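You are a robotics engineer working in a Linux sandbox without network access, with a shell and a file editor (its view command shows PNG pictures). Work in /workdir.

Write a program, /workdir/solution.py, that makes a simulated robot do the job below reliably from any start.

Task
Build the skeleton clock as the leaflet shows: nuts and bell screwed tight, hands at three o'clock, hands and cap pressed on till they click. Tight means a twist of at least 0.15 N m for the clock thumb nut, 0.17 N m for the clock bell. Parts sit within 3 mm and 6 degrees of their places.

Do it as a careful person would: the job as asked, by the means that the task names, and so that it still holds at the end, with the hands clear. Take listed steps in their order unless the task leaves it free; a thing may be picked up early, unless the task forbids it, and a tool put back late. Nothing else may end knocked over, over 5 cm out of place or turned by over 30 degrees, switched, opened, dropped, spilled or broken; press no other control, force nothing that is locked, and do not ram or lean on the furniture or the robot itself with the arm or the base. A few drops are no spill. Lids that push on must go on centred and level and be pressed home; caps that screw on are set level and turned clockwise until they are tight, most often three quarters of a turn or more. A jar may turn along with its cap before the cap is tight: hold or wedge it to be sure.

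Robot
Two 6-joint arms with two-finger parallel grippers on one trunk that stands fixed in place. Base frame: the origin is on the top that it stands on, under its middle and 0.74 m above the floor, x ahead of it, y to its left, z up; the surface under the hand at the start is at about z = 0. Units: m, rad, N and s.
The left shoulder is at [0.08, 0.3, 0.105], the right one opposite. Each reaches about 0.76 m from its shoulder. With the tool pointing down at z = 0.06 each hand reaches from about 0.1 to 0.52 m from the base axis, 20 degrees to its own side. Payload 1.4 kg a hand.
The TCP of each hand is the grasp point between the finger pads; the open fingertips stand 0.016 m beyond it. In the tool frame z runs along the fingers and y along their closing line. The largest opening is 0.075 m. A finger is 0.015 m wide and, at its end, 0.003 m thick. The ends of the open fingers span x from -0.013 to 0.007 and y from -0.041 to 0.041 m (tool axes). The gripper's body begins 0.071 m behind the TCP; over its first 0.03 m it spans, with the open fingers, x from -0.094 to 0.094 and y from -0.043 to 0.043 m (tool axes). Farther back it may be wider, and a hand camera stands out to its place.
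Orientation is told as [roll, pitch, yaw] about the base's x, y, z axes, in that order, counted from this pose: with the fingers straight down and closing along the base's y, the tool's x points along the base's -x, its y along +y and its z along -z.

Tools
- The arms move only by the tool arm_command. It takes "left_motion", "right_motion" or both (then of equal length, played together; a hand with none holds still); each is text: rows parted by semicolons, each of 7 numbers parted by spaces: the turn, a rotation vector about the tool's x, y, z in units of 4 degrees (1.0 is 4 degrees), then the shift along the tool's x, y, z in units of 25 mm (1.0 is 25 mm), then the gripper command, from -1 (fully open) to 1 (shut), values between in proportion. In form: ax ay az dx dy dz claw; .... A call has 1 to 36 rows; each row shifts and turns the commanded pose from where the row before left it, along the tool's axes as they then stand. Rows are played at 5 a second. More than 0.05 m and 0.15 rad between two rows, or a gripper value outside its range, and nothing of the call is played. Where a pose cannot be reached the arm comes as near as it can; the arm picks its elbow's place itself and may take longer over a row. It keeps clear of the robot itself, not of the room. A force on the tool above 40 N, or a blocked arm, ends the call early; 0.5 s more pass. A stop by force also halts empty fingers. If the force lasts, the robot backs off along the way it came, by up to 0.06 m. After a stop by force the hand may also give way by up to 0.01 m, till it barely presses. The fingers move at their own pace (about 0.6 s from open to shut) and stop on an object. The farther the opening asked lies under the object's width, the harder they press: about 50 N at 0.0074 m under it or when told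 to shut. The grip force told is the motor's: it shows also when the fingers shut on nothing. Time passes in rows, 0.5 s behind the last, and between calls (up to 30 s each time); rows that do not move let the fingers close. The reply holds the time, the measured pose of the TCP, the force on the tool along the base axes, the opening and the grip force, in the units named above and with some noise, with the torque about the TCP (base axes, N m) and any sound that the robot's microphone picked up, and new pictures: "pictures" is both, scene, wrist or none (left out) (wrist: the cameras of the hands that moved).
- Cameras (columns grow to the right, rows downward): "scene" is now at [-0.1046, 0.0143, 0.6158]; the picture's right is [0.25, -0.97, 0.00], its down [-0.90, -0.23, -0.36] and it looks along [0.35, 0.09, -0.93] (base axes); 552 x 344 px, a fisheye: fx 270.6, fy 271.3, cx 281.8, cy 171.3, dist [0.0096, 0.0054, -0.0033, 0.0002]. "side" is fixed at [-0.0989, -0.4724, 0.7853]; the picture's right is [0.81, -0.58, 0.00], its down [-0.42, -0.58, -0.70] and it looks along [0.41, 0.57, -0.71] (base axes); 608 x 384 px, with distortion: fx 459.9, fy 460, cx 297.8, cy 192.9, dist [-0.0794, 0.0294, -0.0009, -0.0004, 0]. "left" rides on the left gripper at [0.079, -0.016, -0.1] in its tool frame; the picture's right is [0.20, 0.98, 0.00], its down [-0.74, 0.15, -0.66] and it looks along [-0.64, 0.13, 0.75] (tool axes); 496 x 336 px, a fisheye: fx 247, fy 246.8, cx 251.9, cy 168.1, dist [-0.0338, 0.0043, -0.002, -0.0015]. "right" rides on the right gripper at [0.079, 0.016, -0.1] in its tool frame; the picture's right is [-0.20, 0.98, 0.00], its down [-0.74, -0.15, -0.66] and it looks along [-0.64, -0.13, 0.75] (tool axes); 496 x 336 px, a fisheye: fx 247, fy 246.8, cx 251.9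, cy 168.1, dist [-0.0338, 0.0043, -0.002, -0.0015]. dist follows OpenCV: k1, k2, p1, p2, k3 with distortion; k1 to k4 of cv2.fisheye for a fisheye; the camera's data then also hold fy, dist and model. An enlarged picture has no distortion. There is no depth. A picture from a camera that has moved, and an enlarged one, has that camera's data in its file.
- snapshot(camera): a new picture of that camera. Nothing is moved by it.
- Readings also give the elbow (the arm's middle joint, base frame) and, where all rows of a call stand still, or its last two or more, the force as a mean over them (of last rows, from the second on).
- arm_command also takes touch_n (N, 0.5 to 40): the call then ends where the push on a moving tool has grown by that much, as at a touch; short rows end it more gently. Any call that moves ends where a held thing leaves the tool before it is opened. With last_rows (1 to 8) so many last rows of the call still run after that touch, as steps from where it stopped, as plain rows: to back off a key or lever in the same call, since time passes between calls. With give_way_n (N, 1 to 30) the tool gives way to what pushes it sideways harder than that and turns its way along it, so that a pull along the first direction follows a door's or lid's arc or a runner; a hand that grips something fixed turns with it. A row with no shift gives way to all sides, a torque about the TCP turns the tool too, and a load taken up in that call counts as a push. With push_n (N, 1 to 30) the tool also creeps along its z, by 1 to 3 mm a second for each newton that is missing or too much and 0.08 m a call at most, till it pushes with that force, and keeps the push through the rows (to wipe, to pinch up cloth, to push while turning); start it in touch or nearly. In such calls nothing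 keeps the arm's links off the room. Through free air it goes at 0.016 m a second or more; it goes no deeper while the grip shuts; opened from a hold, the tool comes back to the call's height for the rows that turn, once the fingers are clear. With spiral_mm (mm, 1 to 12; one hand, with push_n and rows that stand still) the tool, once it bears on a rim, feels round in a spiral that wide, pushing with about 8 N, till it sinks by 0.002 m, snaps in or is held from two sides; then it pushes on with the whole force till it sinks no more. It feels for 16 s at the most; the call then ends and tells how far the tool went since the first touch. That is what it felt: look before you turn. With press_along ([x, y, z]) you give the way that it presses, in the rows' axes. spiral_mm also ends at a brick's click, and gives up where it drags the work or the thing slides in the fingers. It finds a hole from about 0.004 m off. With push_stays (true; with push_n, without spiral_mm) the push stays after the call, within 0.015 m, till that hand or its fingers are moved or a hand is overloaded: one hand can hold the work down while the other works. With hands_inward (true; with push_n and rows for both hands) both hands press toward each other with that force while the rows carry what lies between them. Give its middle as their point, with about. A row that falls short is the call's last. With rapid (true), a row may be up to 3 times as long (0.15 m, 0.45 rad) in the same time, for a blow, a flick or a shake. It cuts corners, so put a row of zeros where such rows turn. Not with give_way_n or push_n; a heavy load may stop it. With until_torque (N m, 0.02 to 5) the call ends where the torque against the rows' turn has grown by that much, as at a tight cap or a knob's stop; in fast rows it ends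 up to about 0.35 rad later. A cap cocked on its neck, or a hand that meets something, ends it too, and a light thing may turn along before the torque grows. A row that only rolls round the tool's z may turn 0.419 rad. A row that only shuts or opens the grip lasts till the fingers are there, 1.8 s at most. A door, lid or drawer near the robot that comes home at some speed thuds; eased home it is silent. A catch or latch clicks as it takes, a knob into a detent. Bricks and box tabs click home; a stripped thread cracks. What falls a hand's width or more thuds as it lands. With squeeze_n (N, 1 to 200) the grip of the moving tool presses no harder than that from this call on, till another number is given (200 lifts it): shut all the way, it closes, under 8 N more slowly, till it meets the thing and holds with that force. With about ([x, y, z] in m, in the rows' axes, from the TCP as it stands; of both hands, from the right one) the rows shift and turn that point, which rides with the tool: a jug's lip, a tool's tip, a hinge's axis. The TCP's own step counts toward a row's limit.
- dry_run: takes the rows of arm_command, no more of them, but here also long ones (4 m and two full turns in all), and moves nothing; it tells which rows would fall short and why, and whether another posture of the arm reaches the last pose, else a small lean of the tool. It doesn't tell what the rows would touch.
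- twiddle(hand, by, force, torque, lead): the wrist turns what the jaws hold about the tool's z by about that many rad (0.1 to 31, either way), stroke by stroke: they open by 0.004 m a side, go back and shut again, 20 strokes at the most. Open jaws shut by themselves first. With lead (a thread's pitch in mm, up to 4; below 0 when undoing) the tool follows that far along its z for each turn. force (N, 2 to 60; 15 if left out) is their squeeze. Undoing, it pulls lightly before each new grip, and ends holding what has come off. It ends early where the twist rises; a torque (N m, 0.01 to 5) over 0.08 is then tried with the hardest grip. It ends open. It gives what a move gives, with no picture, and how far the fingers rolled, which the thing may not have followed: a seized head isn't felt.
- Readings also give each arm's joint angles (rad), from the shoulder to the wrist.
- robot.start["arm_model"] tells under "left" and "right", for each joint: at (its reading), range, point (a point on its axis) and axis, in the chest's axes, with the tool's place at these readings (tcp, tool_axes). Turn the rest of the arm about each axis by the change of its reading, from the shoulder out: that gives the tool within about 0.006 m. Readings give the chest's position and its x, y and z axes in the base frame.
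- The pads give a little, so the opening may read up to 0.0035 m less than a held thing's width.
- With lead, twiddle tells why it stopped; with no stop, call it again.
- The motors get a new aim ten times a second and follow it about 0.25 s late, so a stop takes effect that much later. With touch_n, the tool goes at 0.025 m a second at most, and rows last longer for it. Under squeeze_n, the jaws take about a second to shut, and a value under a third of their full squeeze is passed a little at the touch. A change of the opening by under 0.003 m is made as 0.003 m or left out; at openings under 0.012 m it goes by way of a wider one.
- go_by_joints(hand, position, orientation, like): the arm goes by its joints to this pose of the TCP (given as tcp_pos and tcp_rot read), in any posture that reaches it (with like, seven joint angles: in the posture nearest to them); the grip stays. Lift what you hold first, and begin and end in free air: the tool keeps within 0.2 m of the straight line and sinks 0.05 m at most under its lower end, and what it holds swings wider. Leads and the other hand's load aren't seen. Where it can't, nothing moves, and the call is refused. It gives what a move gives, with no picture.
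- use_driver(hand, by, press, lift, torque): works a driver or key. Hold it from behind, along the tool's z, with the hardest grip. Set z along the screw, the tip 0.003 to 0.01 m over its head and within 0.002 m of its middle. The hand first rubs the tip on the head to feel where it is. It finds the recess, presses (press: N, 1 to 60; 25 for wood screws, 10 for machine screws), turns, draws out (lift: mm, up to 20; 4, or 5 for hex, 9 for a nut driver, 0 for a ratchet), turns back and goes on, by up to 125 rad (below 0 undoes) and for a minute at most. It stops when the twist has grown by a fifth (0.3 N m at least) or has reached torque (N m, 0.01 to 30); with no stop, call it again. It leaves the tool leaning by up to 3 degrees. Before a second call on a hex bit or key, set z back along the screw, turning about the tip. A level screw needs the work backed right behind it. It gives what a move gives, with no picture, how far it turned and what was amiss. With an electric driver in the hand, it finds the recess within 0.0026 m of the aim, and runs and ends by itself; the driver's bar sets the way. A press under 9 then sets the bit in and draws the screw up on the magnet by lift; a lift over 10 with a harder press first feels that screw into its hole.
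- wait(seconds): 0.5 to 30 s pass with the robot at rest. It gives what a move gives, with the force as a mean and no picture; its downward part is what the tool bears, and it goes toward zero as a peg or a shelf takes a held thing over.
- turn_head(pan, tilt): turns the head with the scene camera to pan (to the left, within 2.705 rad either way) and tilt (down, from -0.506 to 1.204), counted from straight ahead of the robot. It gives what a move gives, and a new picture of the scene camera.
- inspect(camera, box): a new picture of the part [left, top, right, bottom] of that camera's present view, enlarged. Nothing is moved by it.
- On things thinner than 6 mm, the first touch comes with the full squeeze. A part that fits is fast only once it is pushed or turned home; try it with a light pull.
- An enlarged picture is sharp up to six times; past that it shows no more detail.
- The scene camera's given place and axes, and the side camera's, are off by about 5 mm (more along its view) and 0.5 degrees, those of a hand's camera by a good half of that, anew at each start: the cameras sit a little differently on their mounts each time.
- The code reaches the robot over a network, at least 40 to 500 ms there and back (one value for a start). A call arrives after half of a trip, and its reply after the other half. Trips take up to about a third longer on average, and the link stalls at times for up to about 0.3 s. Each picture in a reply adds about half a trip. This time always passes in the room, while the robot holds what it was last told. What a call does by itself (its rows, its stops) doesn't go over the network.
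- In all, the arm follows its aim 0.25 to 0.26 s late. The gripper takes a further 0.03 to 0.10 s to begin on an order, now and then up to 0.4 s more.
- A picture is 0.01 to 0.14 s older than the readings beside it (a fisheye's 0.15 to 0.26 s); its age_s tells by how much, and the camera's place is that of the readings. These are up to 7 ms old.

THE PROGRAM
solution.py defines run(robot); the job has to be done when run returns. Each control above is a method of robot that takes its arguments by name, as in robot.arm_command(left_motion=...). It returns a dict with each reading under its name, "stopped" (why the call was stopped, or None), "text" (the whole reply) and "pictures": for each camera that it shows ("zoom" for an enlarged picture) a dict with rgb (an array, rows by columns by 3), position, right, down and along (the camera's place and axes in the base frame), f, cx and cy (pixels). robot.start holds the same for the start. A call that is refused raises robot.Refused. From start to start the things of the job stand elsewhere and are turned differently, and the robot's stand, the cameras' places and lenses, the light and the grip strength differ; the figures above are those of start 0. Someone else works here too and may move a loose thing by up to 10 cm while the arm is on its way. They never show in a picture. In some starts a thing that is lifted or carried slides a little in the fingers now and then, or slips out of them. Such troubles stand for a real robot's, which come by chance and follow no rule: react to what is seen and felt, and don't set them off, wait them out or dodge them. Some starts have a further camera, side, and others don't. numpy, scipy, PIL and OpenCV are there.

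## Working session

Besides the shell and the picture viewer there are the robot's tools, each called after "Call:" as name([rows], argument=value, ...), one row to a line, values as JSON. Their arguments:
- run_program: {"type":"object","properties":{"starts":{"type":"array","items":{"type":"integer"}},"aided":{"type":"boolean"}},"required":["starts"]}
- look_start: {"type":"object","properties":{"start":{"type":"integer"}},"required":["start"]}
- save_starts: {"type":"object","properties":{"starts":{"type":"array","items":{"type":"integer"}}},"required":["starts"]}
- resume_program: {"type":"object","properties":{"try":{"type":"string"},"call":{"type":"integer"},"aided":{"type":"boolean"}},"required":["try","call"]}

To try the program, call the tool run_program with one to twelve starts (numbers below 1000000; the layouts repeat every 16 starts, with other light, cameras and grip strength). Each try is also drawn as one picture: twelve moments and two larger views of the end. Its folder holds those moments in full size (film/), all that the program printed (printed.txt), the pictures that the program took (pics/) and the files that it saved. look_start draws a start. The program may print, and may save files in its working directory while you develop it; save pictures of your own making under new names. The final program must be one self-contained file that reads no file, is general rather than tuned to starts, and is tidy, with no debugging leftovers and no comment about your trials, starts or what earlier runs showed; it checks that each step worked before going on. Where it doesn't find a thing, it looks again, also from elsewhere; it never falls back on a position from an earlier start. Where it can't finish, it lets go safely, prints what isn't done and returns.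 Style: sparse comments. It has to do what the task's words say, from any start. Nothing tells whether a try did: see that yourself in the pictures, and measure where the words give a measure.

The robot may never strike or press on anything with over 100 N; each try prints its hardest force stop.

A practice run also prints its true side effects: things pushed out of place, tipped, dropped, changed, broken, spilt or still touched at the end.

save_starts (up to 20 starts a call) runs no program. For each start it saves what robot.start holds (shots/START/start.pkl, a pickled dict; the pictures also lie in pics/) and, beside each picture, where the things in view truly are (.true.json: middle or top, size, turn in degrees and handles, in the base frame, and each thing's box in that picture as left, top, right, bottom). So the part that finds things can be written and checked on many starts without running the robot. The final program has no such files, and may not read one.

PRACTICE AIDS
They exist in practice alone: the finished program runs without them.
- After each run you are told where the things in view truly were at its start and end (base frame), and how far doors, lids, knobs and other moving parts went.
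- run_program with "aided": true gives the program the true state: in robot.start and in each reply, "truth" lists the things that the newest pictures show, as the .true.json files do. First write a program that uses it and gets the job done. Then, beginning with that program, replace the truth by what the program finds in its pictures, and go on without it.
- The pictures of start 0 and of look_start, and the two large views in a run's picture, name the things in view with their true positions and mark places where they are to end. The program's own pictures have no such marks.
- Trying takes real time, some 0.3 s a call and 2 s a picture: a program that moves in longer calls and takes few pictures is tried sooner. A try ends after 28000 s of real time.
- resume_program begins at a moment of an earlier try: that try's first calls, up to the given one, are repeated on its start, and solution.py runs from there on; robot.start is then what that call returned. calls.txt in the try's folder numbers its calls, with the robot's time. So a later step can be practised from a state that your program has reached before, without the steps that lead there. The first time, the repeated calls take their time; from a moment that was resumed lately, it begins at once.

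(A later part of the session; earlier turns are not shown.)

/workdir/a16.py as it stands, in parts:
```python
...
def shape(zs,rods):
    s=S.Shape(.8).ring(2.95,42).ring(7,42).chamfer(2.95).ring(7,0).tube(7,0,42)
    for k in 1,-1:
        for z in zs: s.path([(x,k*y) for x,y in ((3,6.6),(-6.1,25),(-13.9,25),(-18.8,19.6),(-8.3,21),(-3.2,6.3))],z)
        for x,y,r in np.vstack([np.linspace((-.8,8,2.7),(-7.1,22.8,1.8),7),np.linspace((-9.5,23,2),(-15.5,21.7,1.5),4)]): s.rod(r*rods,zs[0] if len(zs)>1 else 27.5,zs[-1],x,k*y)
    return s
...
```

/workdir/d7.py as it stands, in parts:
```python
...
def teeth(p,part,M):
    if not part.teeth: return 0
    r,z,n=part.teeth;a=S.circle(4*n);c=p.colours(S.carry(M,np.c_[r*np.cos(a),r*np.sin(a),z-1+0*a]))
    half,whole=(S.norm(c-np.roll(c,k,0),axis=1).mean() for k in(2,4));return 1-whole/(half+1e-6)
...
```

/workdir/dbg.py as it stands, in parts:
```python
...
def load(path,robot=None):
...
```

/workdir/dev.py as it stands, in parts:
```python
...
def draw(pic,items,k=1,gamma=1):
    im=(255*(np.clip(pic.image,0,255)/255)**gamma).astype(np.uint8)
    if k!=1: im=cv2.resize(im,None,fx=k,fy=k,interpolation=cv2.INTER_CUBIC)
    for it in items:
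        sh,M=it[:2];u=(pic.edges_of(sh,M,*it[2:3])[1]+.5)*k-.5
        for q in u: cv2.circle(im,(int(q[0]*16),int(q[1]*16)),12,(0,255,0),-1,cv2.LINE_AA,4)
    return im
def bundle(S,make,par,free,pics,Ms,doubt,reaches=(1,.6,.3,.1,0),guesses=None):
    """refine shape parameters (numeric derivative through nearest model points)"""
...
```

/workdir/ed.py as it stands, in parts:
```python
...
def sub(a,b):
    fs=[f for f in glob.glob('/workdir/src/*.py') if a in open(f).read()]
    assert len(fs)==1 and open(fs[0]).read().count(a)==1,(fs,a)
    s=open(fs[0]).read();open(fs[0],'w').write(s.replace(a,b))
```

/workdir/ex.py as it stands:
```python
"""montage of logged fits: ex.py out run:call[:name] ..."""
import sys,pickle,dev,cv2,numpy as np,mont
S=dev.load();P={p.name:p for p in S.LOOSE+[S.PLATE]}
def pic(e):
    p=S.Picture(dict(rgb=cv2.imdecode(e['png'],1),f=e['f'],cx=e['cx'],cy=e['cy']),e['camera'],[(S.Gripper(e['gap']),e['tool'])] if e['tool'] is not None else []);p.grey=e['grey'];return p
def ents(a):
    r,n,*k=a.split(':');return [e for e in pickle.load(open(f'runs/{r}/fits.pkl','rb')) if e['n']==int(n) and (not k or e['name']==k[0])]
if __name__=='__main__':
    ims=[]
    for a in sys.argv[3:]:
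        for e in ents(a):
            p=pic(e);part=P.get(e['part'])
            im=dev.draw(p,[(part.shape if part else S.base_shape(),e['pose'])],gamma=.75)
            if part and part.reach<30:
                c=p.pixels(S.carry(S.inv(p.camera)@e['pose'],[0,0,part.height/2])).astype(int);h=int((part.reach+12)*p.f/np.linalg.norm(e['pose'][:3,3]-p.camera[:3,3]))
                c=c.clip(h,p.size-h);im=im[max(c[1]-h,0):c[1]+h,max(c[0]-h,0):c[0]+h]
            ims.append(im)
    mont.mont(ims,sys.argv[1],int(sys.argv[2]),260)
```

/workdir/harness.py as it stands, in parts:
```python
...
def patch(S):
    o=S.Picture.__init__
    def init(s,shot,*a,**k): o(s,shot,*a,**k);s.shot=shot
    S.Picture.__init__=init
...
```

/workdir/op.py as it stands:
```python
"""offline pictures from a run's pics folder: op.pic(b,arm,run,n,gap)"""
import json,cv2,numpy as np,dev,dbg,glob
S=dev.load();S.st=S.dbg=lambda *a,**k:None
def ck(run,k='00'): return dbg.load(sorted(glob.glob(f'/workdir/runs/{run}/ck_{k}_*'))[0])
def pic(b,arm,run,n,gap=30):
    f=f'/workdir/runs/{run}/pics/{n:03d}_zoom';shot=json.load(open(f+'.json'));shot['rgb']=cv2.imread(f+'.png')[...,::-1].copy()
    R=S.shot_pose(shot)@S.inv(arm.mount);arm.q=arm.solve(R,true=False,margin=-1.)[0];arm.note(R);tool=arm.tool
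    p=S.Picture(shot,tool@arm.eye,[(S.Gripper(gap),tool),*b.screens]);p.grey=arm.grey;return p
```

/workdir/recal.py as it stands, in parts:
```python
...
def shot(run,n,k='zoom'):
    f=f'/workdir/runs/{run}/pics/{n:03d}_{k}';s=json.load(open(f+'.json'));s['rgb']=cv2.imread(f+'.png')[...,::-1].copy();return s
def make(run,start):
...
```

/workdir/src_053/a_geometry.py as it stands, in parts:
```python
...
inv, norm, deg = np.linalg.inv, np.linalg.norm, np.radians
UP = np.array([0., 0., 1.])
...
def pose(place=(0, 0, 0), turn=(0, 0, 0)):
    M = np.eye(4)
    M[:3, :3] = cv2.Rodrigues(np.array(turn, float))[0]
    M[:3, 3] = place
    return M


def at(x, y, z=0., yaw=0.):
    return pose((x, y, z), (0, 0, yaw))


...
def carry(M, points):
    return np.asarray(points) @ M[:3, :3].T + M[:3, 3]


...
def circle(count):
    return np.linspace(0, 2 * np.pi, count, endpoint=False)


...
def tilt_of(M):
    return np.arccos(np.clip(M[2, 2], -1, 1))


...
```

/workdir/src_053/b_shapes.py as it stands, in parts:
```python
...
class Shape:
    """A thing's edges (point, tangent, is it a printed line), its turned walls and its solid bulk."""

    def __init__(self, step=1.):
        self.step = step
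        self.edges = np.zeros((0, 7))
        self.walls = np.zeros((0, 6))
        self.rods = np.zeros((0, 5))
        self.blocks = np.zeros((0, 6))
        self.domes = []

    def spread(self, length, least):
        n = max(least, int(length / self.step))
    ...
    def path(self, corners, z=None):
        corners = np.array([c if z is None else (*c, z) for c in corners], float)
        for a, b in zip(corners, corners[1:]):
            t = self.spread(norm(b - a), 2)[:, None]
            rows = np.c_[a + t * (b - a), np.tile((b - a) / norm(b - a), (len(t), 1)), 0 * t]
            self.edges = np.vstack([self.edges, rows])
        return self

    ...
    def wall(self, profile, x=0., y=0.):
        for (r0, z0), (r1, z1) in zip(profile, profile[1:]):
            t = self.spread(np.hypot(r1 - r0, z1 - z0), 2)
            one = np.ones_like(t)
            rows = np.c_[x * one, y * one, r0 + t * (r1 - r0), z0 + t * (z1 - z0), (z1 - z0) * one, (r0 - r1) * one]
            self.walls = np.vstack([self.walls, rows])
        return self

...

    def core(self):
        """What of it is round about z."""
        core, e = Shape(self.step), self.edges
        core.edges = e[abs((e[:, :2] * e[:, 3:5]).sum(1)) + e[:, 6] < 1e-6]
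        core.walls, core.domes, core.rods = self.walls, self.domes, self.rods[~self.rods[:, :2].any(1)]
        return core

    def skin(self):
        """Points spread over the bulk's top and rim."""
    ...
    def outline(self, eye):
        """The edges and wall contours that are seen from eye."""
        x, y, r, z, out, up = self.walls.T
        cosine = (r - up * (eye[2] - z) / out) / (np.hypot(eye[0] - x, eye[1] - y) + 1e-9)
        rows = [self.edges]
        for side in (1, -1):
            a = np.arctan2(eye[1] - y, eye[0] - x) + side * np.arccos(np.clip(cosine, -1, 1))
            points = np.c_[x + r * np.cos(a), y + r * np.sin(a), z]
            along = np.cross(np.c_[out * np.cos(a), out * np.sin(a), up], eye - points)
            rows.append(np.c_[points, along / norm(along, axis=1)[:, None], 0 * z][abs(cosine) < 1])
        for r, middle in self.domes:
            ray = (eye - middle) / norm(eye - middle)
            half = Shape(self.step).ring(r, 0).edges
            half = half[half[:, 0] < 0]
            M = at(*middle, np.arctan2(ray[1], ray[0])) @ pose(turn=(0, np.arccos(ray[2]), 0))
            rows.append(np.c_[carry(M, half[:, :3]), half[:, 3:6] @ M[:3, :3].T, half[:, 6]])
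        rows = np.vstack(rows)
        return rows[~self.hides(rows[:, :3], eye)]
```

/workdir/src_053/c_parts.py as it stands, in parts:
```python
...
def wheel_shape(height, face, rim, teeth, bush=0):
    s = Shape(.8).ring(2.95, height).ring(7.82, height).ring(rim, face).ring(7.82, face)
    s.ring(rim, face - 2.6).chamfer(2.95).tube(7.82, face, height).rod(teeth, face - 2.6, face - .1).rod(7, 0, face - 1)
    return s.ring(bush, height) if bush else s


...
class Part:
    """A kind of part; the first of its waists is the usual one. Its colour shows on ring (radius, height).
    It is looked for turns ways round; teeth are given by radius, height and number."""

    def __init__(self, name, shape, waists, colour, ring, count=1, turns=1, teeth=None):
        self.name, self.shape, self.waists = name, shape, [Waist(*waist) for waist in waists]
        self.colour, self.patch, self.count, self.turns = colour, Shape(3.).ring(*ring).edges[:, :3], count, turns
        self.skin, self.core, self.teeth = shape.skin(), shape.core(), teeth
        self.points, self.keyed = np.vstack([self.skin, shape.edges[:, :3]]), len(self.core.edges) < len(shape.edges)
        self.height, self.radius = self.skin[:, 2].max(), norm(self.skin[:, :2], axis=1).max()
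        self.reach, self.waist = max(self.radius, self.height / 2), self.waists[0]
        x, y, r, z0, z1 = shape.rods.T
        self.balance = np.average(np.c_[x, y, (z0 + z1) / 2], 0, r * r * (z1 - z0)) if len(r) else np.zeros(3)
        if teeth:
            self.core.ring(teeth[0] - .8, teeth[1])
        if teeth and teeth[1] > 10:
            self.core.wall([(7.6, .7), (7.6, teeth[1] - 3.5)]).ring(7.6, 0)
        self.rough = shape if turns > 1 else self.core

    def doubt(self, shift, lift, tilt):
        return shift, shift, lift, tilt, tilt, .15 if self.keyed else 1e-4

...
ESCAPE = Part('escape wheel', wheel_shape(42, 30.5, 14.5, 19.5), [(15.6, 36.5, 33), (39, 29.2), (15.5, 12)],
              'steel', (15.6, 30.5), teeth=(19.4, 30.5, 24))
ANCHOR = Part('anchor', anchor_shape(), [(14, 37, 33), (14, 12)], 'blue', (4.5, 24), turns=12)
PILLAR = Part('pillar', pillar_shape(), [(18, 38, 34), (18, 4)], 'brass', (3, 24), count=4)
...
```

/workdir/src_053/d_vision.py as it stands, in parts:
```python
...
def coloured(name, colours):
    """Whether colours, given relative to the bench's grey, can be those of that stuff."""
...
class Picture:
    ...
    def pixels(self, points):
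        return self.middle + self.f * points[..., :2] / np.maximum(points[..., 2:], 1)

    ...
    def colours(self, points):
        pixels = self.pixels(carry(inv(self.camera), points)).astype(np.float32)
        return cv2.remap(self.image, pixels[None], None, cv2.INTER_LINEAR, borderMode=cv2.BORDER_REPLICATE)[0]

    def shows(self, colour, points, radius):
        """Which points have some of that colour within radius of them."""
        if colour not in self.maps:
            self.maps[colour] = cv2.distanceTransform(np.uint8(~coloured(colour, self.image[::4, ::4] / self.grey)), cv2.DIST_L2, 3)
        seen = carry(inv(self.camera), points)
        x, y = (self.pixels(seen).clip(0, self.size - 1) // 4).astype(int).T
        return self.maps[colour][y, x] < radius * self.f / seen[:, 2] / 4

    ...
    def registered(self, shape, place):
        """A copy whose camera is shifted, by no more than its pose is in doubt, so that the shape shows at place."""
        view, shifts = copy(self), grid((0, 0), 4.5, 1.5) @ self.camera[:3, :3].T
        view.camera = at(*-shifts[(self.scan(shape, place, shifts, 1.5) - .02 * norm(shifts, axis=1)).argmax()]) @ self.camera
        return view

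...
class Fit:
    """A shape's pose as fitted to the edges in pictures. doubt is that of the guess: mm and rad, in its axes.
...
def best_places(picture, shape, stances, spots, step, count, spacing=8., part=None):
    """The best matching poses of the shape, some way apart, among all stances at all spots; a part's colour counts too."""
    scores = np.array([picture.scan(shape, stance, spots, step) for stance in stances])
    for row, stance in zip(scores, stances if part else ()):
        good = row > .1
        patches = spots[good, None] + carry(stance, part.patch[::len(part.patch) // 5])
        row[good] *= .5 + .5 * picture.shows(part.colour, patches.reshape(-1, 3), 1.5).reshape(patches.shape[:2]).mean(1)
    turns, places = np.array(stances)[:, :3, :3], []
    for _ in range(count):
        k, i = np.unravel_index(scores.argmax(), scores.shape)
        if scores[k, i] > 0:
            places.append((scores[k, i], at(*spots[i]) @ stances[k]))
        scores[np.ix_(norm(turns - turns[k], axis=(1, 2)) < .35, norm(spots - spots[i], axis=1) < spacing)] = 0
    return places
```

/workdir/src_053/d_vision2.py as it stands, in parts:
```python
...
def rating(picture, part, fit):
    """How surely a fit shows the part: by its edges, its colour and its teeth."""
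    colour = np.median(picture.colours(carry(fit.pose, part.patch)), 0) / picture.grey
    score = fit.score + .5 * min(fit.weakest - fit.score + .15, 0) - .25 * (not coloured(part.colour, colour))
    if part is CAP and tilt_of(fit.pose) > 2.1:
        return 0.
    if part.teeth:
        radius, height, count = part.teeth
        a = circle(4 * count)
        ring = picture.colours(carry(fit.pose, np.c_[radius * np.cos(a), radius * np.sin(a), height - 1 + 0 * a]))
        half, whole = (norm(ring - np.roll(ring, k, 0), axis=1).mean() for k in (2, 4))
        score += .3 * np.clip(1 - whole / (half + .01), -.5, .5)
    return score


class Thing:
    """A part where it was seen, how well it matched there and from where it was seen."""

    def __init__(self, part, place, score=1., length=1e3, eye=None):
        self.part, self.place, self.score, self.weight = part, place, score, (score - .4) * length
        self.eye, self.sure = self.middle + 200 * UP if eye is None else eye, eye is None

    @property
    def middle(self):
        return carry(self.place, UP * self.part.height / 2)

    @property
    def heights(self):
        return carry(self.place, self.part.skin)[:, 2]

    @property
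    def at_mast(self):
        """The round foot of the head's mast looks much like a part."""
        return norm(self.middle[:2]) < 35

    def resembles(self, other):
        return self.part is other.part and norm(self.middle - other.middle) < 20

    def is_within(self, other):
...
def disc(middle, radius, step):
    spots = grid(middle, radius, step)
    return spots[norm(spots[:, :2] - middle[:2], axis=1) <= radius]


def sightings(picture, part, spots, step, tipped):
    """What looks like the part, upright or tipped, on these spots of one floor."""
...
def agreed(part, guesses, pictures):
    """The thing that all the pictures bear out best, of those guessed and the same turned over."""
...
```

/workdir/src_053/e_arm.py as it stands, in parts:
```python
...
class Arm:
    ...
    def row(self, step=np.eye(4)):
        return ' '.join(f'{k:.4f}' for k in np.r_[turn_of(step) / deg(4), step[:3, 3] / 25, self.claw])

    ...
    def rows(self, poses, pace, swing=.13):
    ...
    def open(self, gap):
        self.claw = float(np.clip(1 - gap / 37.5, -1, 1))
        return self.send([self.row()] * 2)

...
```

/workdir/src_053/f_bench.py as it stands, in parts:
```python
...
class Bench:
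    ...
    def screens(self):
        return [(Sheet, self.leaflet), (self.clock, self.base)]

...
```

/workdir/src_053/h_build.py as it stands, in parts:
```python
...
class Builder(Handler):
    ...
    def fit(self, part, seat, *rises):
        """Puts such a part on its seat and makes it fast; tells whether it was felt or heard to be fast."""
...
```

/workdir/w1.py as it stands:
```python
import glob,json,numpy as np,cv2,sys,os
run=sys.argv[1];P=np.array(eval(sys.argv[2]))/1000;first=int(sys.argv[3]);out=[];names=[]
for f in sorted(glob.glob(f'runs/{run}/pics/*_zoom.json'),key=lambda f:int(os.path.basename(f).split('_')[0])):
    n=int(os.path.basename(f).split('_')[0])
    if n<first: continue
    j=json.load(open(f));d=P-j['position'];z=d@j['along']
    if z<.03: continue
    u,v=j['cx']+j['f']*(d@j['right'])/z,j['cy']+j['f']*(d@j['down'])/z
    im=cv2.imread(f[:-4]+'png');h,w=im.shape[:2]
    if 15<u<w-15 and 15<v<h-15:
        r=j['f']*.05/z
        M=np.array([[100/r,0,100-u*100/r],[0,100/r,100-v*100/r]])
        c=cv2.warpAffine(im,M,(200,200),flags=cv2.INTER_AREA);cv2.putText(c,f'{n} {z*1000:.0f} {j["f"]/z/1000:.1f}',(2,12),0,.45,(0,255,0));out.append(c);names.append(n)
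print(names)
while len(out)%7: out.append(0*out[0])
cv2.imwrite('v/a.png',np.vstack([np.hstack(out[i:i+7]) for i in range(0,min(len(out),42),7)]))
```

View /workdir/v/a.png

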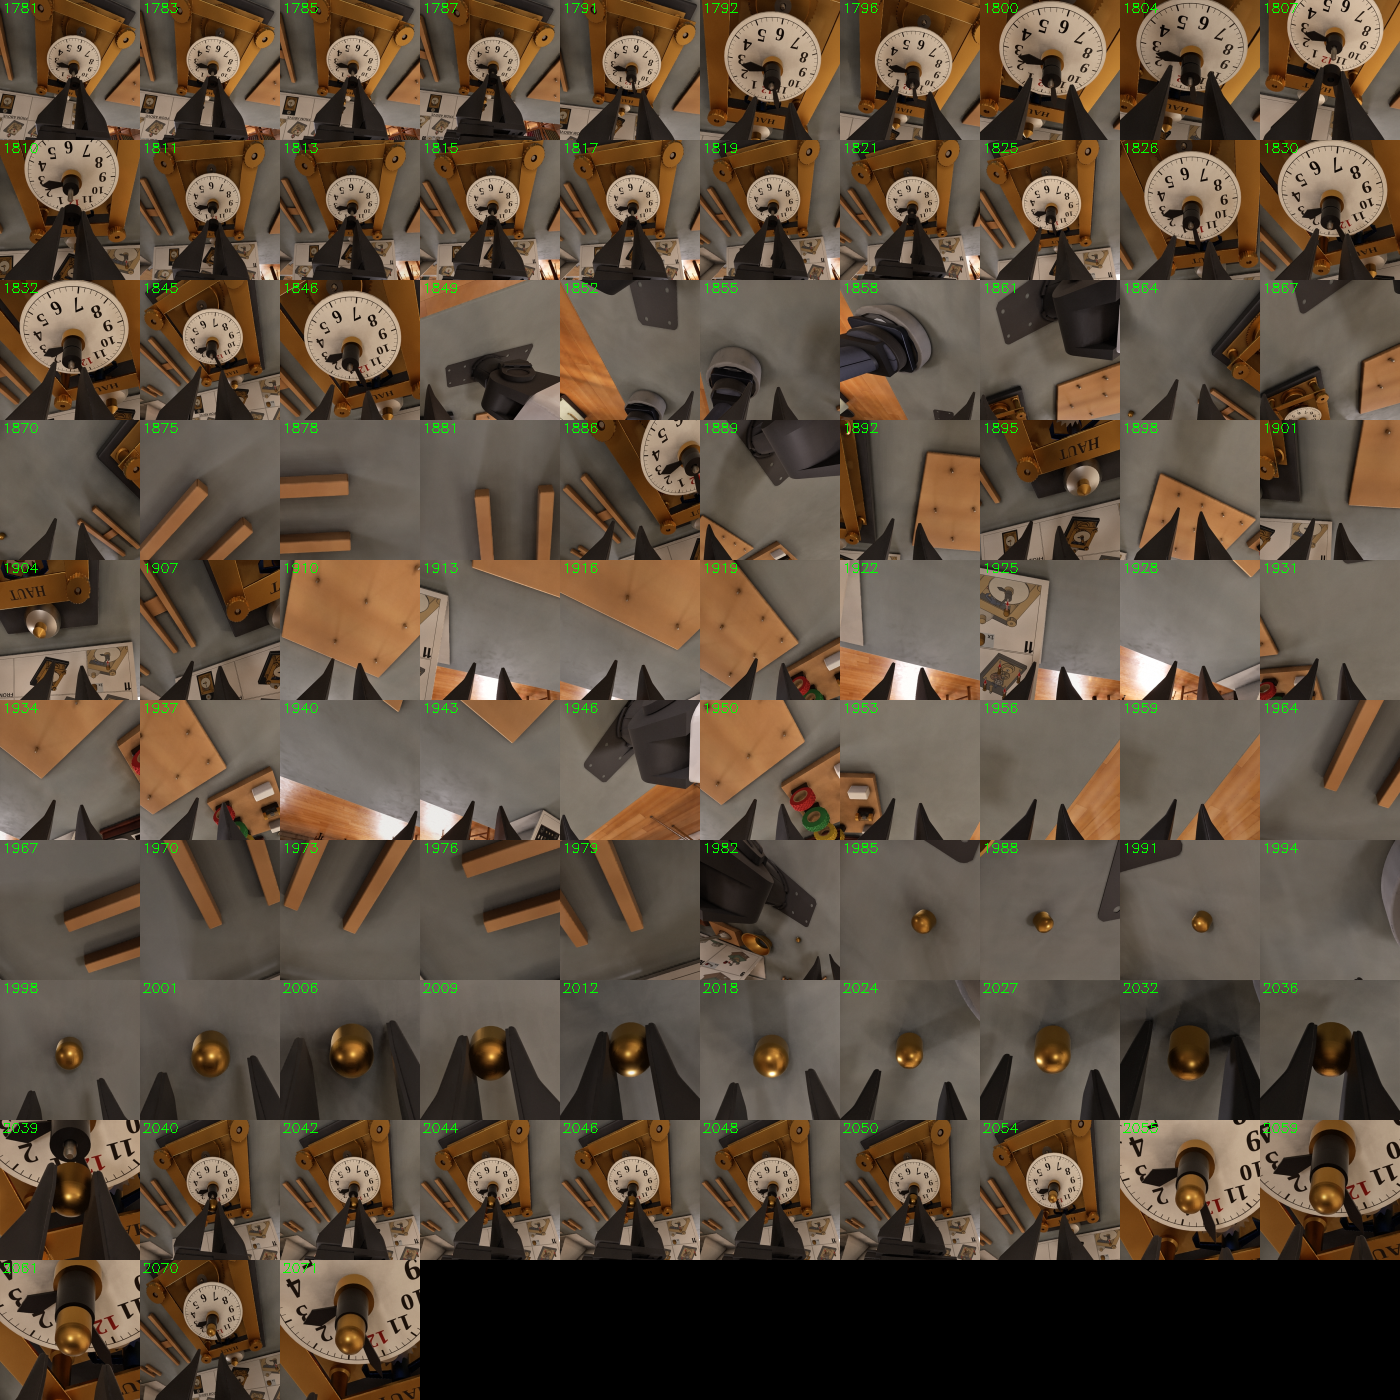

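```bash
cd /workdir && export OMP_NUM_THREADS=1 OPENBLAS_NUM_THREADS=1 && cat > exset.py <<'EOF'
"""builds exam.pkl: every logged examination (3 pictures + guess), plus those of run 053"""
import op,recal,ex,numpy as np,glob,pickle,os,cv2
S=op.S;out=[];seen=set()
def ent(p,shot): return dict(png=cv2.imencode('.png',shot['rgb'])[1],f=p.f,cx=p.middle[0],cy=p.middle[1],camera=p.camera,gap=p.screens[0][0].half*2,tool=p.screens[0][1],grey=p.grey)
for d in sorted(glob.glob('runs/04[4-9]_*')+glob.glob('runs/05*_*')):
    if not os.path.exists(d+'/fits.pkl'): continue
    L=[l for l in pickle.load(open(d+'/fits.pkl','rb')) if l['name']=='examine']
    for n in sorted({l['n'] for l in L}):
        E=[l for l in L if l['n']==n]
        out.append(dict(id=f'{d[5:]}:{n}',part=E[0]['part'],guess=E[0]['guess'],pose=E[0]['pose'],score=E[0]['score'],pics=E))
b=recal.make('053_start1022',1022);M=pickle.load(open('v/true1022.pkl','rb'))
for ns in (490,493,496),(499,502,505),(807,810,813):
    out.append(dict(id=f'053_start1022:{ns[0]}',part='escape wheel',guess=S.at(3,-4,0)@M@S.pose(turn=(.2,.1,0)),pose=M,score=.5,pics=[ent(op.pic(b,b.left,'053_start1022',n,24),recal.shot('053_start1022',n)) for n in ns]))
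b=recal.make('053_start1023',1023);ns=682,685,688;ps=[op.pic(b,b.left,'053_start1023',n,75) for n in ns]
g=S.sightings(ps[1],S.ANCHOR,S.disc(np.array([254,384,0.]),20,1.5)+6*S.UP,1.5,False)[0].place
out.append(dict(id='053_start1023:682',part='anchor',guess=g,pose=g,score=.57,pics=[ent(p,recal.shot('053_start1023',n)) for p,n in zip(ps,ns)]))
pickle.dump(out,open('exam.pkl','wb'));from collections import Counter
print(len(out),Counter((o['part'][:5],bool(S.tilt_of(o['pose'])>.4),bool(o['score']>.57)) for o in out))
EOF
python exset.py
cat > w8.py <<'EOF'
import op,ex,pickle,numpy as np,dev,cv2
S=op.S;E=pickle.load(open('exam.pkl','rb'));out=[]
for o in E:
    part=ex.P[o['part']]
    if not (part.teeth and S.tilt_of(o['pose'])>.4 and o['score']>.49): continue
    for e in o['pics']:
        p=ex.pic(e);v=p.registered(part.rough,o['pose']);f=S.Fit(part.shape,o['pose'],[v],part.doubt(1,1,.025),1)
        eye=S.carry(S.inv(f.pose),v.camera[:3,3])-(0,0,part.teeth[1]);el=np.degrees(np.arcsin(eye[2]/S.norm(eye)))
        radius,height,count=part.teeth;a=S.circle(4*count)
        ring=v.colours(S.carry(f.pose,np.c_[radius*np.cos(a),radius*np.sin(a),height-1+0*a]));half,whole=(S.norm(ring-np.roll(ring,k,0),axis=1).mean() for k in (2,4))
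        col=S.coloured(part.colour,np.median(v.colours(S.carry(f.pose,part.patch)),0)/v.grey)
        out.append((part.name[:4],round(el),round(f.score,2),round(f.weakest,2),round(.3*np.clip(1-whole/(half+.01),-.5,.5),2),bool(col),round(S.rating(v,part,f),2)))
for r in sorted(out): print(*r,end=' | ')
EOF
python w8.py
```

```text
368 Counter({('pilla', False, True): 75, ('thumb', True, True): 39, ('thumb', False, True): 30, ('pilla', True, True): 27, ('barre', False, True): 26, ('cap', True, False): 21, ('dial', False, True): 19, ('ancho', True, True): 18, ('coppe', True, True): 14, ('dial', True, False): 11, ('escap', True, False): 11, ('bell', True, True): 10, ('cap', False, False): 8, ('pilla', True, False): 8, ('cap', False, True): 8, ('bell', True, False): 7, ('pilla', False, False): 6, ('ancho', False, True): 5, ('bell', False, True): 4, ('coppe', False, True): 3, ('ancho', True, False): 3, ('dial', True, True): 3, ('thumb', False, False): 2, ('thumb', True, False): 2, ('coppe', True, False): 1, ('dial', False, False): 1, ('minut', False, True): 1, ('barre', True, True): 1, ('escap', True, True): 1, ('escap', False, True): 1, ('brass', False, True): 1, ('ancho', False, False): 1})
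barr 63 0.87 0.83 0.15 True 1.02 | barr 78 0.89 0.75 0.15 True 1.04 | barr 85 0.99 0.96 0.15 True 1.14 | copp -85 0.72 0.65 0.15 True 0.87 | copp -64 0.77 0.7 0.15 True 0.92 | copp -63 0.77 0.69 0.15 True 0.92 | copp -63 0.8 0.74 0.15 True 0.95 | copp -59 0.76 0.66 0.15 True 0.91 | copp -57 0.53 0.41 0.15 True 0.68 | copp -57 0.76 0.68 0.15 True 0.91 | copp -57 0.76 0.69 0.15 True 0.91 | copp -52 0.73 0.63 0.15 True 0.88 | copp -42 0.72 0.64 0.12 True 0.84 | copp -39 0.49 0.45 0.09 True 0.58 | copp -38 0.72 0.65 0.15 True 0.87 | copp -38 0.74 0.63 0.15 True 0.89 | copp -36 0.66 0.54 0.11 True 0.77 | copp -35 0.73 0.66 0.15 True 0.88 | copp -33 0.73 0.64 0.06 True 0.79 | copp -32 0.63 0.57 0.13 True 0.76 | copp -29 0.61 0.51 0.1 True 0.71 | copp -29 0.64 0.52 0.09 True 0.72 | copp -28 0.42 0.32 0.06 True 0.48 | copp 3 0.81 0.4 -0.1 True 0.58 | copp 9 0.69 0.52 0.0 True 0.68 | copp 12 0.77 0.62 0.02 True 0.79 | copp 15 0.75 0.73 0.05 True 0.8 | copp 16 0.81 0.77 0.06 True 0.87 | copp 18 0.8 0.72 0.03 True 0.84 | copp 27 0.81 0.65 0.07 True 0.87 | copp 35 0.87 0.76 0.14 True 1.01 | copp 36 0.8 0.67 0.13 True 0.94 | copp 39 0.83 0.74 0.15 True 0.98 | copp 42 0.82 0.73 0.15 True 0.97 | copp 42 0.9 0.81 0.15 True 1.05 | copp 47 0.8 0.72 0.15 True 0.95 | copp 47 0.85 0.76 0.15 True 1.0 | copp 48 0.83 0.72 0.15 True 0.98 | copp 58 0.79 0.77 0.15 True 0.94 | copp 61 0.87 0.83 0.15 True 1.02 | copp 64 0.88 0.77 0.15 True 1.03 | copp 67 0.86 0.82 0.15 True 1.01 | esca -9 0.58 0.24 -0.11 True 0.37 | esca -5 0.68 0.41 -0.15 True 0.47 | esca -4 0.66 0.3 -0.08 True 0.47 | esca -3 0.71 0.41 -0.11 True 0.53 | esca -1 0.5 0.27 -0.12 True 0.34 | esca 1 0.67 0.34 -0.13 True 0.45 | esca 2 0.75 0.37 -0.13 True 0.51 | esca 15 0.72 0.64 -0.06 True 0.66 | esca 16 0.77 0.58 -0.14 False 0.36 | esca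 17 0.76 0.61 -0.14 True 0.62 | esca 18 0.71 0.56 -0.14 True 0.57 | esca 38 0.77 0.68 0.03 True 0.8 | 
```

```bash
cd /workdir && export OMP_NUM_THREADS=1 OPENBLAS_NUM_THREADS=1 && cat > w9.py <<'EOF'
import op,ex,pickle,numpy as np,dev,cv2
S=op.S;E=pickle.load(open('exam.pkl','rb'));P=[];Ms=[];part=S.COPPER
for o in E:
    if not (o['part']==part.name and S.tilt_of(o['pose'])>.4 and o['score']>.6): continue
    for e in o['pics']:
        p=ex.pic(e);v=p.registered(part.rough,o['pose']);f=S.Fit(part.shape,o['pose'],[v],part.doubt(1,1,.025),1)
        eye=S.carry(S.inv(f.pose),v.camera[:3,3])-(0,0,part.teeth[1]);el=np.degrees(np.arcsin(eye[2]/S.norm(eye)))
        if -45<el<30 and f.score>.6: P.append(v);Ms.append(f.pose)
def make(q): return S.wheel_shape(38,25.5,21,26,6.57).wall([(q['r'],.7),(q['r'],22)]).ring(q['e'],0)
par,Ms=dev.bundle(S,make,dict(r=8,e=8),['r','e'],P,Ms,part.doubt(1,1,.02))
out=[]
for p,N in list(zip(P,Ms))[:12]:
    c=p.pixels(S.carry(S.inv(p.camera)@N,(0,0,19)));k=340/64/(p.f/S.norm(p.camera[:3,3]-N[:3,3]));im=dev.draw(p,[(make(par),N)],k)[...,::-1]
    out.append(cv2.warpAffine(im,np.array([[1.,0,170-k*c[0]],[0,1,170-k*c[1]]]),(340,340)))
cv2.imwrite('v/a.png',np.vstack([np.hstack(out[i:i+4]) for i in range(0,len(out),4)]))
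EOF
python w9.py
```

```text
{'r': (8.34, 0.01), 'e': (8.05, 0.02)} [0.67 0.65 0.6  0.68 0.66 0.65 0.57 0.78 0.8  0.78 0.77 0.74 0.73 0.71]
```

View /workdir/v/a.png

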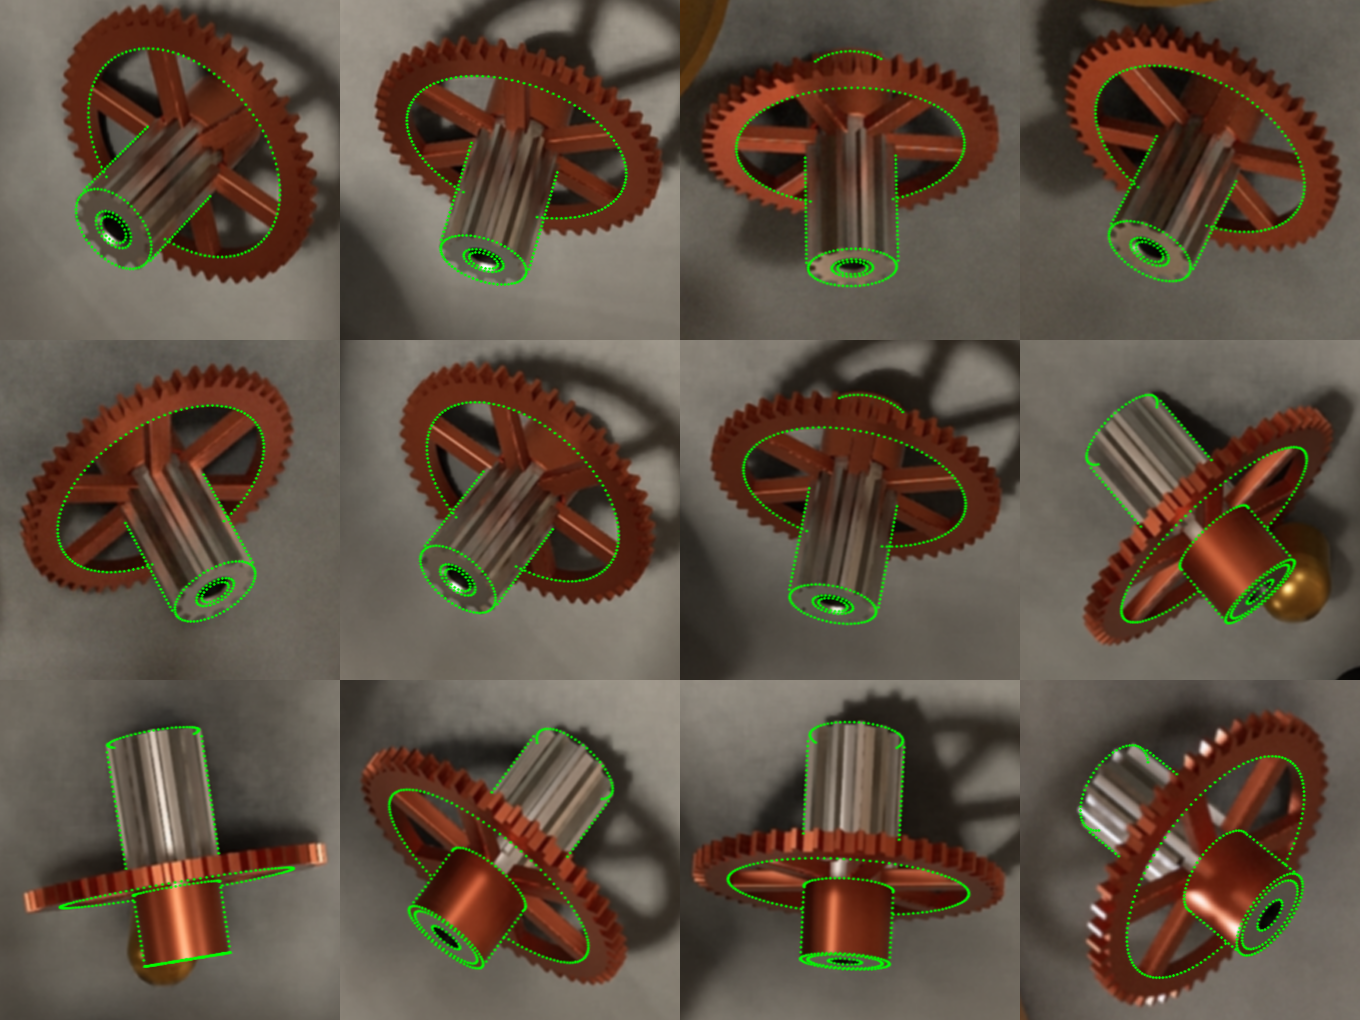

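```bash
cd /workdir && export OMP_NUM_THREADS=1 OPENBLAS_NUM_THREADS=1 && cat ed.py && python - <<'EOF'
from ed import sub
sub('''    """A thing's edges (point, tangent, is it a printed line), its turned walls and its solid bulk."""
''','''    """A thing's edges (point, tangent, is it a printed line), its turned walls and its solid bulk.
    Its flank is a shape of further edges, which are clear only when it is seen from the side."""
    flank = None
''')
sub('''        core.walls, core.domes, core.rods = self.walls, self.domes, self.rods[~self.rods[:, :2].any(1)]
''','''        core.walls, core.domes, core.rods = self.walls, self.domes, self.rods[~self.rods[:, :2].any(1)]
        if self.flank:
            core.edges, core.walls = np.vstack([core.edges, self.flank.edges]), np.vstack([core.walls, self.flank.walls])
''')
sub('''        rows = [self.edges]
        for side''','''        rows = [self.edges]
        if self.flank and abs(eye[2]) < .65 * norm(eye[:2]):
            rows.append(self.flank.outline(eye))
        for side''')
sub('''    return s.ring(bush, height) if bush else s
''','''    s.flank = Shape(.8).wall([(8.2, .7), (8.2, face - 3.5)]).ring(8.05, 0)
    return s.ring(bush, height) if bush else s
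''')
sub('''        if teeth and teeth[1] > 10:
            self.core.wall([(7.6, .7), (7.6, teeth[1] - 3.5)]).ring(7.6, 0)
''','')
sub('''self.keyed = np.vstack([self.skin, shape.edges[:, :3]]), len(self.core.edges) < len(shape.edges)''',
    '''self.keyed = np.vstack([self.skin, shape.edges[:, :3]]), not shape.rounds.all()''')
sub('''    def core(self):
        """What of it is round about z."""
        core, e = Shape(self.step), self.edges
        core.edges = e[abs((e[:, :2] * e[:, 3:5]).sum(1)) + e[:, 6] < 1e-6]
''','''    @property
    def rounds(self):
        return abs((self.edges[:, :2] * self.edges[:, 3:5]).sum(1)) + self.edges[:, 6] < 1e-6

    def core(self):
        """What of it is round about z."""
        core = Shape(self.step)
        core.edges = self.edges[self.rounds]
''')
# colour on any of several rings
sub('''Its colour shows on ring (radius, height).''','''Its colour shows on one of its rings (radius, height).''')
sub('''def __init__(self, name, shape, waists, colour, ring, count=1, turns=1, teeth=None):''','''def __init__(self, name, shape, waists, colour, *rings, count=1, turns=1, teeth=None):''')
sub('''        self.colour, self.patch, self.count, self.turns = colour, Shape(3.).ring(*ring).edges[:, :3], count, turns
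''','''        self.colour, self.count, self.turns = colour, count, turns
        self.patches = [Shape(3.).ring(*ring).edges[:, :3] for ring in rings]
''')
sub("""'steel', (15.6, 30.5), teeth""","""'steel', (15.6, 30.5), (5, 40), (5, 14), teeth""")
sub("""'blue', (4.5, 24), turns""","""'blue', (4.5, 24), (5, 41), turns""")
sub('''        patches = spots[good, None] + carry(stance, part.patch[::len(part.patch) // 5])
        row[good] *= .5 + .5 * picture.shows(part.colour, patches.reshape(-1, 3), 1.5).reshape(patches.shape[:2]).mean(1)
''','''        patches = spots[good, None, None] + carry(stance, [patch[::len(patch) // 5][:5] for patch in part.patches])
        row[good] *= .5 + .5 * picture.shows(part.colour, patches.reshape(-1, 3), 1.5).reshape(patches.shape[:3]).mean(2).max(1)
''')
sub('''    colour = np.median(picture.colours(carry(fit.pose, part.patch)), 0) / picture.grey
    score = fit.score + .5 * min(fit.weakest - fit.score + .15, 0) - .25 * (not coloured(part.colour, colour))
''','''    colours = np.array([np.median(picture.colours(carry(fit.pose, patch)), 0) for patch in part.patches]) / picture.grey
    score = fit.score + .5 * min(fit.weakest - fit.score + .15, 0) - .25 * (not coloured(part.colour, colours).any())
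''')
sub('''        score += .3 * np.clip(1 - whole / (half + .01), -.5, .5)
''','''        eye = carry(inv(fit.pose), picture.camera[:3, 3]) - height * UP
        score += .3 * np.clip(1 - whole / (half + .01), -min(2 * (eye[2] / norm(eye)) ** 2, .5), .5)
''')
EOF
grep -n "\.patch\b" src/*.py; cat > w10.py <<'EOF'
"""examine regression: old (src_053) against new"""
import sys,glob,pickle,numpy as np,dev
old=sys.argv[1]!='src'
S=dev.load(''.join(open(f).read() for f in sorted(glob.glob(f'/workdir/{sys.argv[1]}/*.py'))))
import ex
E=[o for o in pickle.load(open('exam.pkl','rb')) if o['part'][:4] in sys.argv[2].split(',')]
def job(o):
    part=ex.P[o['part']];ps=[ex.pic(e) for e in o['pics']];thing=S.Thing(part,o['guess'],eye=ps[0].camera[:3,3])
    spots=S.disc(thing.middle,20,1.5)+max(thing.heights.min()-4,0)*S.UP
    gs=[s for p in ps[:2] for t in (False,True) for s in S.sightings(p,part,spots,1.5,t)[:3]]
    a=S.agreed(part,[thing]+gs,ps);return a.score,a.place
from multiprocessing import Pool
R=Pool(2).map(job,E,1);pickle.dump({o['id']:r for o,r in zip(E,R)},open(f'v/exam_{sys.argv[1]}.pkl','wb'))
if not old:
    O=pickle.load(open('v/exam_src_053.pkl','rb'))
    for o,(s,M) in sorted(zip(E,R),key=lambda x:x[0]['part']):
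        s0,M0=O[o['id']];print(o['id'][4:].replace('start',''),o['part'][:4],'%.0f° %.2f>%.2f'%(np.degrees(S.tilt_of(M)),s0,s),'MOVED' if S.norm((M-M0)[:3,3])>3 else '',end=' | ')
EOF
time python w10.py src_053 esca,copp,anch,bras; time python w10.py src esca,copp,anch,bras
```

```text
import glob
def sub(a,b):
    fs=[f for f in glob.glob('/workdir/src/*.py') if a in open(f).read()]
    assert len(fs)==1 and open(fs[0]).read().count(a)==1,(fs,a)
    s=open(fs[0]).read();open(fs[0],'w').write(s.replace(a,b))
80:382 anch 1° 0.52>0.77  | 82:169 anch 0° 0.76>0.76  | 84:165 anch 0° 0.80>0.80  | 84:378 anch 93° 0.16>0.16  | 84:455 anch 131° -0.03>-0.03  | 84:718 anch 64° 0.13>0.26  | 104:227 anch 0° 0.69>0.69  | 104:526 anch 90° 0.72>0.72  | 104:535 anch 90° 0.72>0.72  | 104:568 anch 90° 0.70>0.70  | 104:597 anch 90° 0.71>0.71  | 104:628 anch 90° 0.69>0.69  | 104:660 anch 89° 0.71>0.71  | 104:694 anch 90° 0.69>0.69  | 104:725 anch 90° 0.72>0.72  | 104:734 anch 90° 0.72>0.72  | 104:766 anch 91° 0.73>0.73  | 104:799 anch 90° 0.73>0.73  | 104:832 anch 90° 0.74>0.74  | 104:862 anch 91° 0.74>0.74  | 104:894 anch 90° 0.73>0.73  | 104:926 anch 90° 0.73>0.73  | 104:959 anch 91° 0.73>0.73  | 104:991 anch 136° 0.72>0.72  | 104:1028 anch 66° 0.77>0.77  | 104:1062 anch 1° 0.73>0.73  | 1023:682 anch 1° 0.57>0.73  | 121:284 bras 21° 1.03>1.03  | 82:335 copp 50° 1.04>1.04  | 82:365 copp 179° 0.93>0.93  | 82:399 copp 147° 0.90>0.89 MOVED | 82:432 copp 147° 0.89>0.89  | 82:580 copp 146° 0.67>0.74 MOVED | 82:624 copp 180° 0.91>0.91  | 82:657 copp 146° 0.84>0.77  | 82:696 copp 95° -0.25>-0.23 MOVED | 82:708 copp 51° 0.92>0.91  | 82:745 copp 1° 1.03>1.03  | 82:799 copp 49° 0.94>0.92  | 97:324 copp 178° 0.61>0.74 MOVED | 97:349 copp 50° 1.00>1.00  | 103:354 copp 49° 0.91>0.89  | 104:408 copp 29°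 0.98>0.98  | 108:388 copp 51° 0.95>0.97 MOVED | 108:427 copp 1° 1.01>1.01  | 120:298 copp 1° 1.02>1.02  | 102:382 esca 119° 0.23>0.33  | 102:475 esca 47° 0.37>0.25 MOVED | 102:484 esca 132° -0.10>-0.13  | 102:635 esca 44° 0.28>0.33  | 102:644 esca 105° 0.13>0.13  | 102:653 esca 111° 0.10>0.10  | 102:708 esca 114° 0.14>0.17  | 102:824 esca 59° 0.27>0.26  | 102:833 esca 81° 0.73>0.70  | 102:868 esca 0° 0.89>0.88  | 1022:490 esca 66° 0.52>0.63  | 1022:499 esca 64° 0.47>0.61  | 1022:807 esca 65° 0.52>0.67  | 
real	2m36.168s
user	4m59.921s
sys	0m0.314s

real	2m41.905s
user	5m13.791s
sys	0m0.410s
```

```bash
cd /workdir && export OMP_NUM_THREADS=1 OPENBLAS_NUM_THREADS=1 && cat > w11.py <<'EOF'
"""tile detection of the lying steel wheel"""
import sys,glob,pickle,numpy as np,dev,os,json
S=dev.load(''.join(open(f).read() for f in sorted(glob.glob(f'/workdir/{sys.argv[1]}/*.py'))))
import op,recal
part=S.ESCAPE;jobs=[]
b=recal.make('053_start1022',1022);t=S.Thing(part,pickle.load(open('v/true1022.pkl','rb')))
jobs+=[(n,op.pic(b,b.left,'053_start1022',n,24),t) for n in (458,477,480,534,546,710,729,738,966,969)]
run='051_start102';b=op.ck(run,'03');t=S.Thing(part,[l for l in pickle.load(open(f'runs/{run}/fits.pkl','rb')) if l['n']==844][0]['pose'])
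jobs+=[(n,op.pic(b,b.left,run,n,28),t) for n in (405,408,483,496,617,620,626,794,809)]
def job(i):
    n,p,t=jobs[i];ss=S.sightings(p,part,S.disc(t.middle*(1,1,0)-(10,15,0),80,1.6),1.6,True)
    good=[s.score for s in ss if S.norm(s.middle-t.middle)<14 and abs(s.place[:3,2]@t.place[:3,2])>.9];bad=[s.score for s in ss if S.norm(s.middle-t.middle)>25]
    v=p.registered(part.rough,t.place);f=S.Fit(part.shape,t.place,[v],part.doubt(2,2,.05),1.5)
    return '%d: found %.2f bad %.2f; true fit %.2f weakest %.2f rating %.2f'%(n,max(good,default=0),max(bad,default=0),f.score,f.weakest,S.rating(v,part,f))
from multiprocessing import Pool
print('\n'.join(Pool(2).map(job,range(len(jobs)),1)))
EOF
python w11.py src_053 | cut -d';' -f1 | tr '\n' '|'; echo; python w11.py src
cat > w12.py <<'EOF'
import op,ex,pickle,numpy as np,dev,cv2,sys
S=op.S;E={o['id']:o for o in pickle.load(open('exam.pkl','rb'))};A,B=(pickle.load(open(f'v/exam_{k}.pkl','rb')) for k in ('src_053','src'));rows=[]
for i in sys.argv[1:]:
    o=E[i];part=ex.P[o['part']];row=[]
    for M in A[i][1],B[i][1]:
        for e in (o['pics']*3)[:3]:
            p=ex.pic(e);c=p.pixels(S.carry(S.inv(p.camera)@B[i][1],(0,0,19)));k=230/70/(p.f/S.norm(p.camera[:3,3]-M[:3,3]));im=dev.draw(p,[(part.shape,M)],k)[...,::-1]
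            row.append(cv2.warpAffine(im,np.array([[1.,0,115-k*c[0]],[0,1,115-k*c[1]]]),(230,230)))
    rows.append(np.hstack(row))
cv2.imwrite('v/a.png',np.vstack(rows))
EOF
python w12.py 047_start82:399 047_start82:580 047_start82:657 048_start97:324 052_start108:388
```

```text
458: found 0.00 bad 0.45|477: found 0.47 bad 0.00|480: found 0.00 bad 0.00|534: found 0.00 bad 0.00|546: found 0.45 bad 0.00|710: found 0.00 bad 0.00|729: found 0.00 bad 0.51|738: found 0.52 bad 0.00|966: found 0.00 bad 0.00|969: found 0.50 bad 0.00|405: found 0.00 bad 0.00|408: found 0.46 bad 0.00|483: found 0.00 bad 0.00|496: found 0.47 bad 0.00|617: found 0.00 bad 0.49|620: found 0.76 bad 0.00|626: found 0.00 bad 0.00|794: found 0.59 bad 0.00|809: found 0.47 bad 0.00|
458: found 0.55 bad 0.00; true fit 0.73 weakest 0.36 rating 0.62
477: found 0.59 bad 0.00; true fit 0.64 weakest 0.46 rating 0.61
480: found 0.57 bad 0.00; true fit 0.75 weakest 0.27 rating 0.58
534: found 0.55 bad 0.00; true fit 0.75 weakest 0.38 rating 0.64
546: found 0.58 bad 0.00; true fit 0.67 weakest 0.54 rating 0.66
710: found 0.52 bad 0.00; true fit 0.58 weakest 0.54 rating 0.57
729: found 0.60 bad 0.00; true fit 0.67 weakest 0.44 rating 0.62
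738: found 0.62 bad 0.00; true fit 0.74 weakest 0.37 rating 0.63
966: found 0.64 bad 0.00; true fit 0.73 weakest 0.66 rating 0.64
969: found 0.75 bad 0.00; true fit 0.82 weakest 0.71 rating 0.75
405: found 0.00 bad 0.00; true fit 0.67 weakest 0.53 rating 0.60
408: found 0.55 bad 0.00; true fit 0.63 weakest 0.29 rating 0.53
483: found 0.00 bad 0.50; true fit 0.63 weakest 0.49 rating 0.57
496: found 0.00 bad 0.46; true fit 0.63 weakest 0.51 rating 0.57
617: found 0.00 bad 0.50; true fit 0.77 weakest 0.64 rating 0.73
620: found 0.00 bad 0.51; true fit 0.79 weakest 0.70 rating 0.77
626: found 0.63 bad 0.00; true fit 0.71 weakest 0.64 rating 0.69
794: found 0.55 bad 0.00; true fit 0.63 weakest 0.46 rating 0.60
809: found 0.45 bad 0.00; true fit 0.70 weakest 0.55 rating 0.67
```

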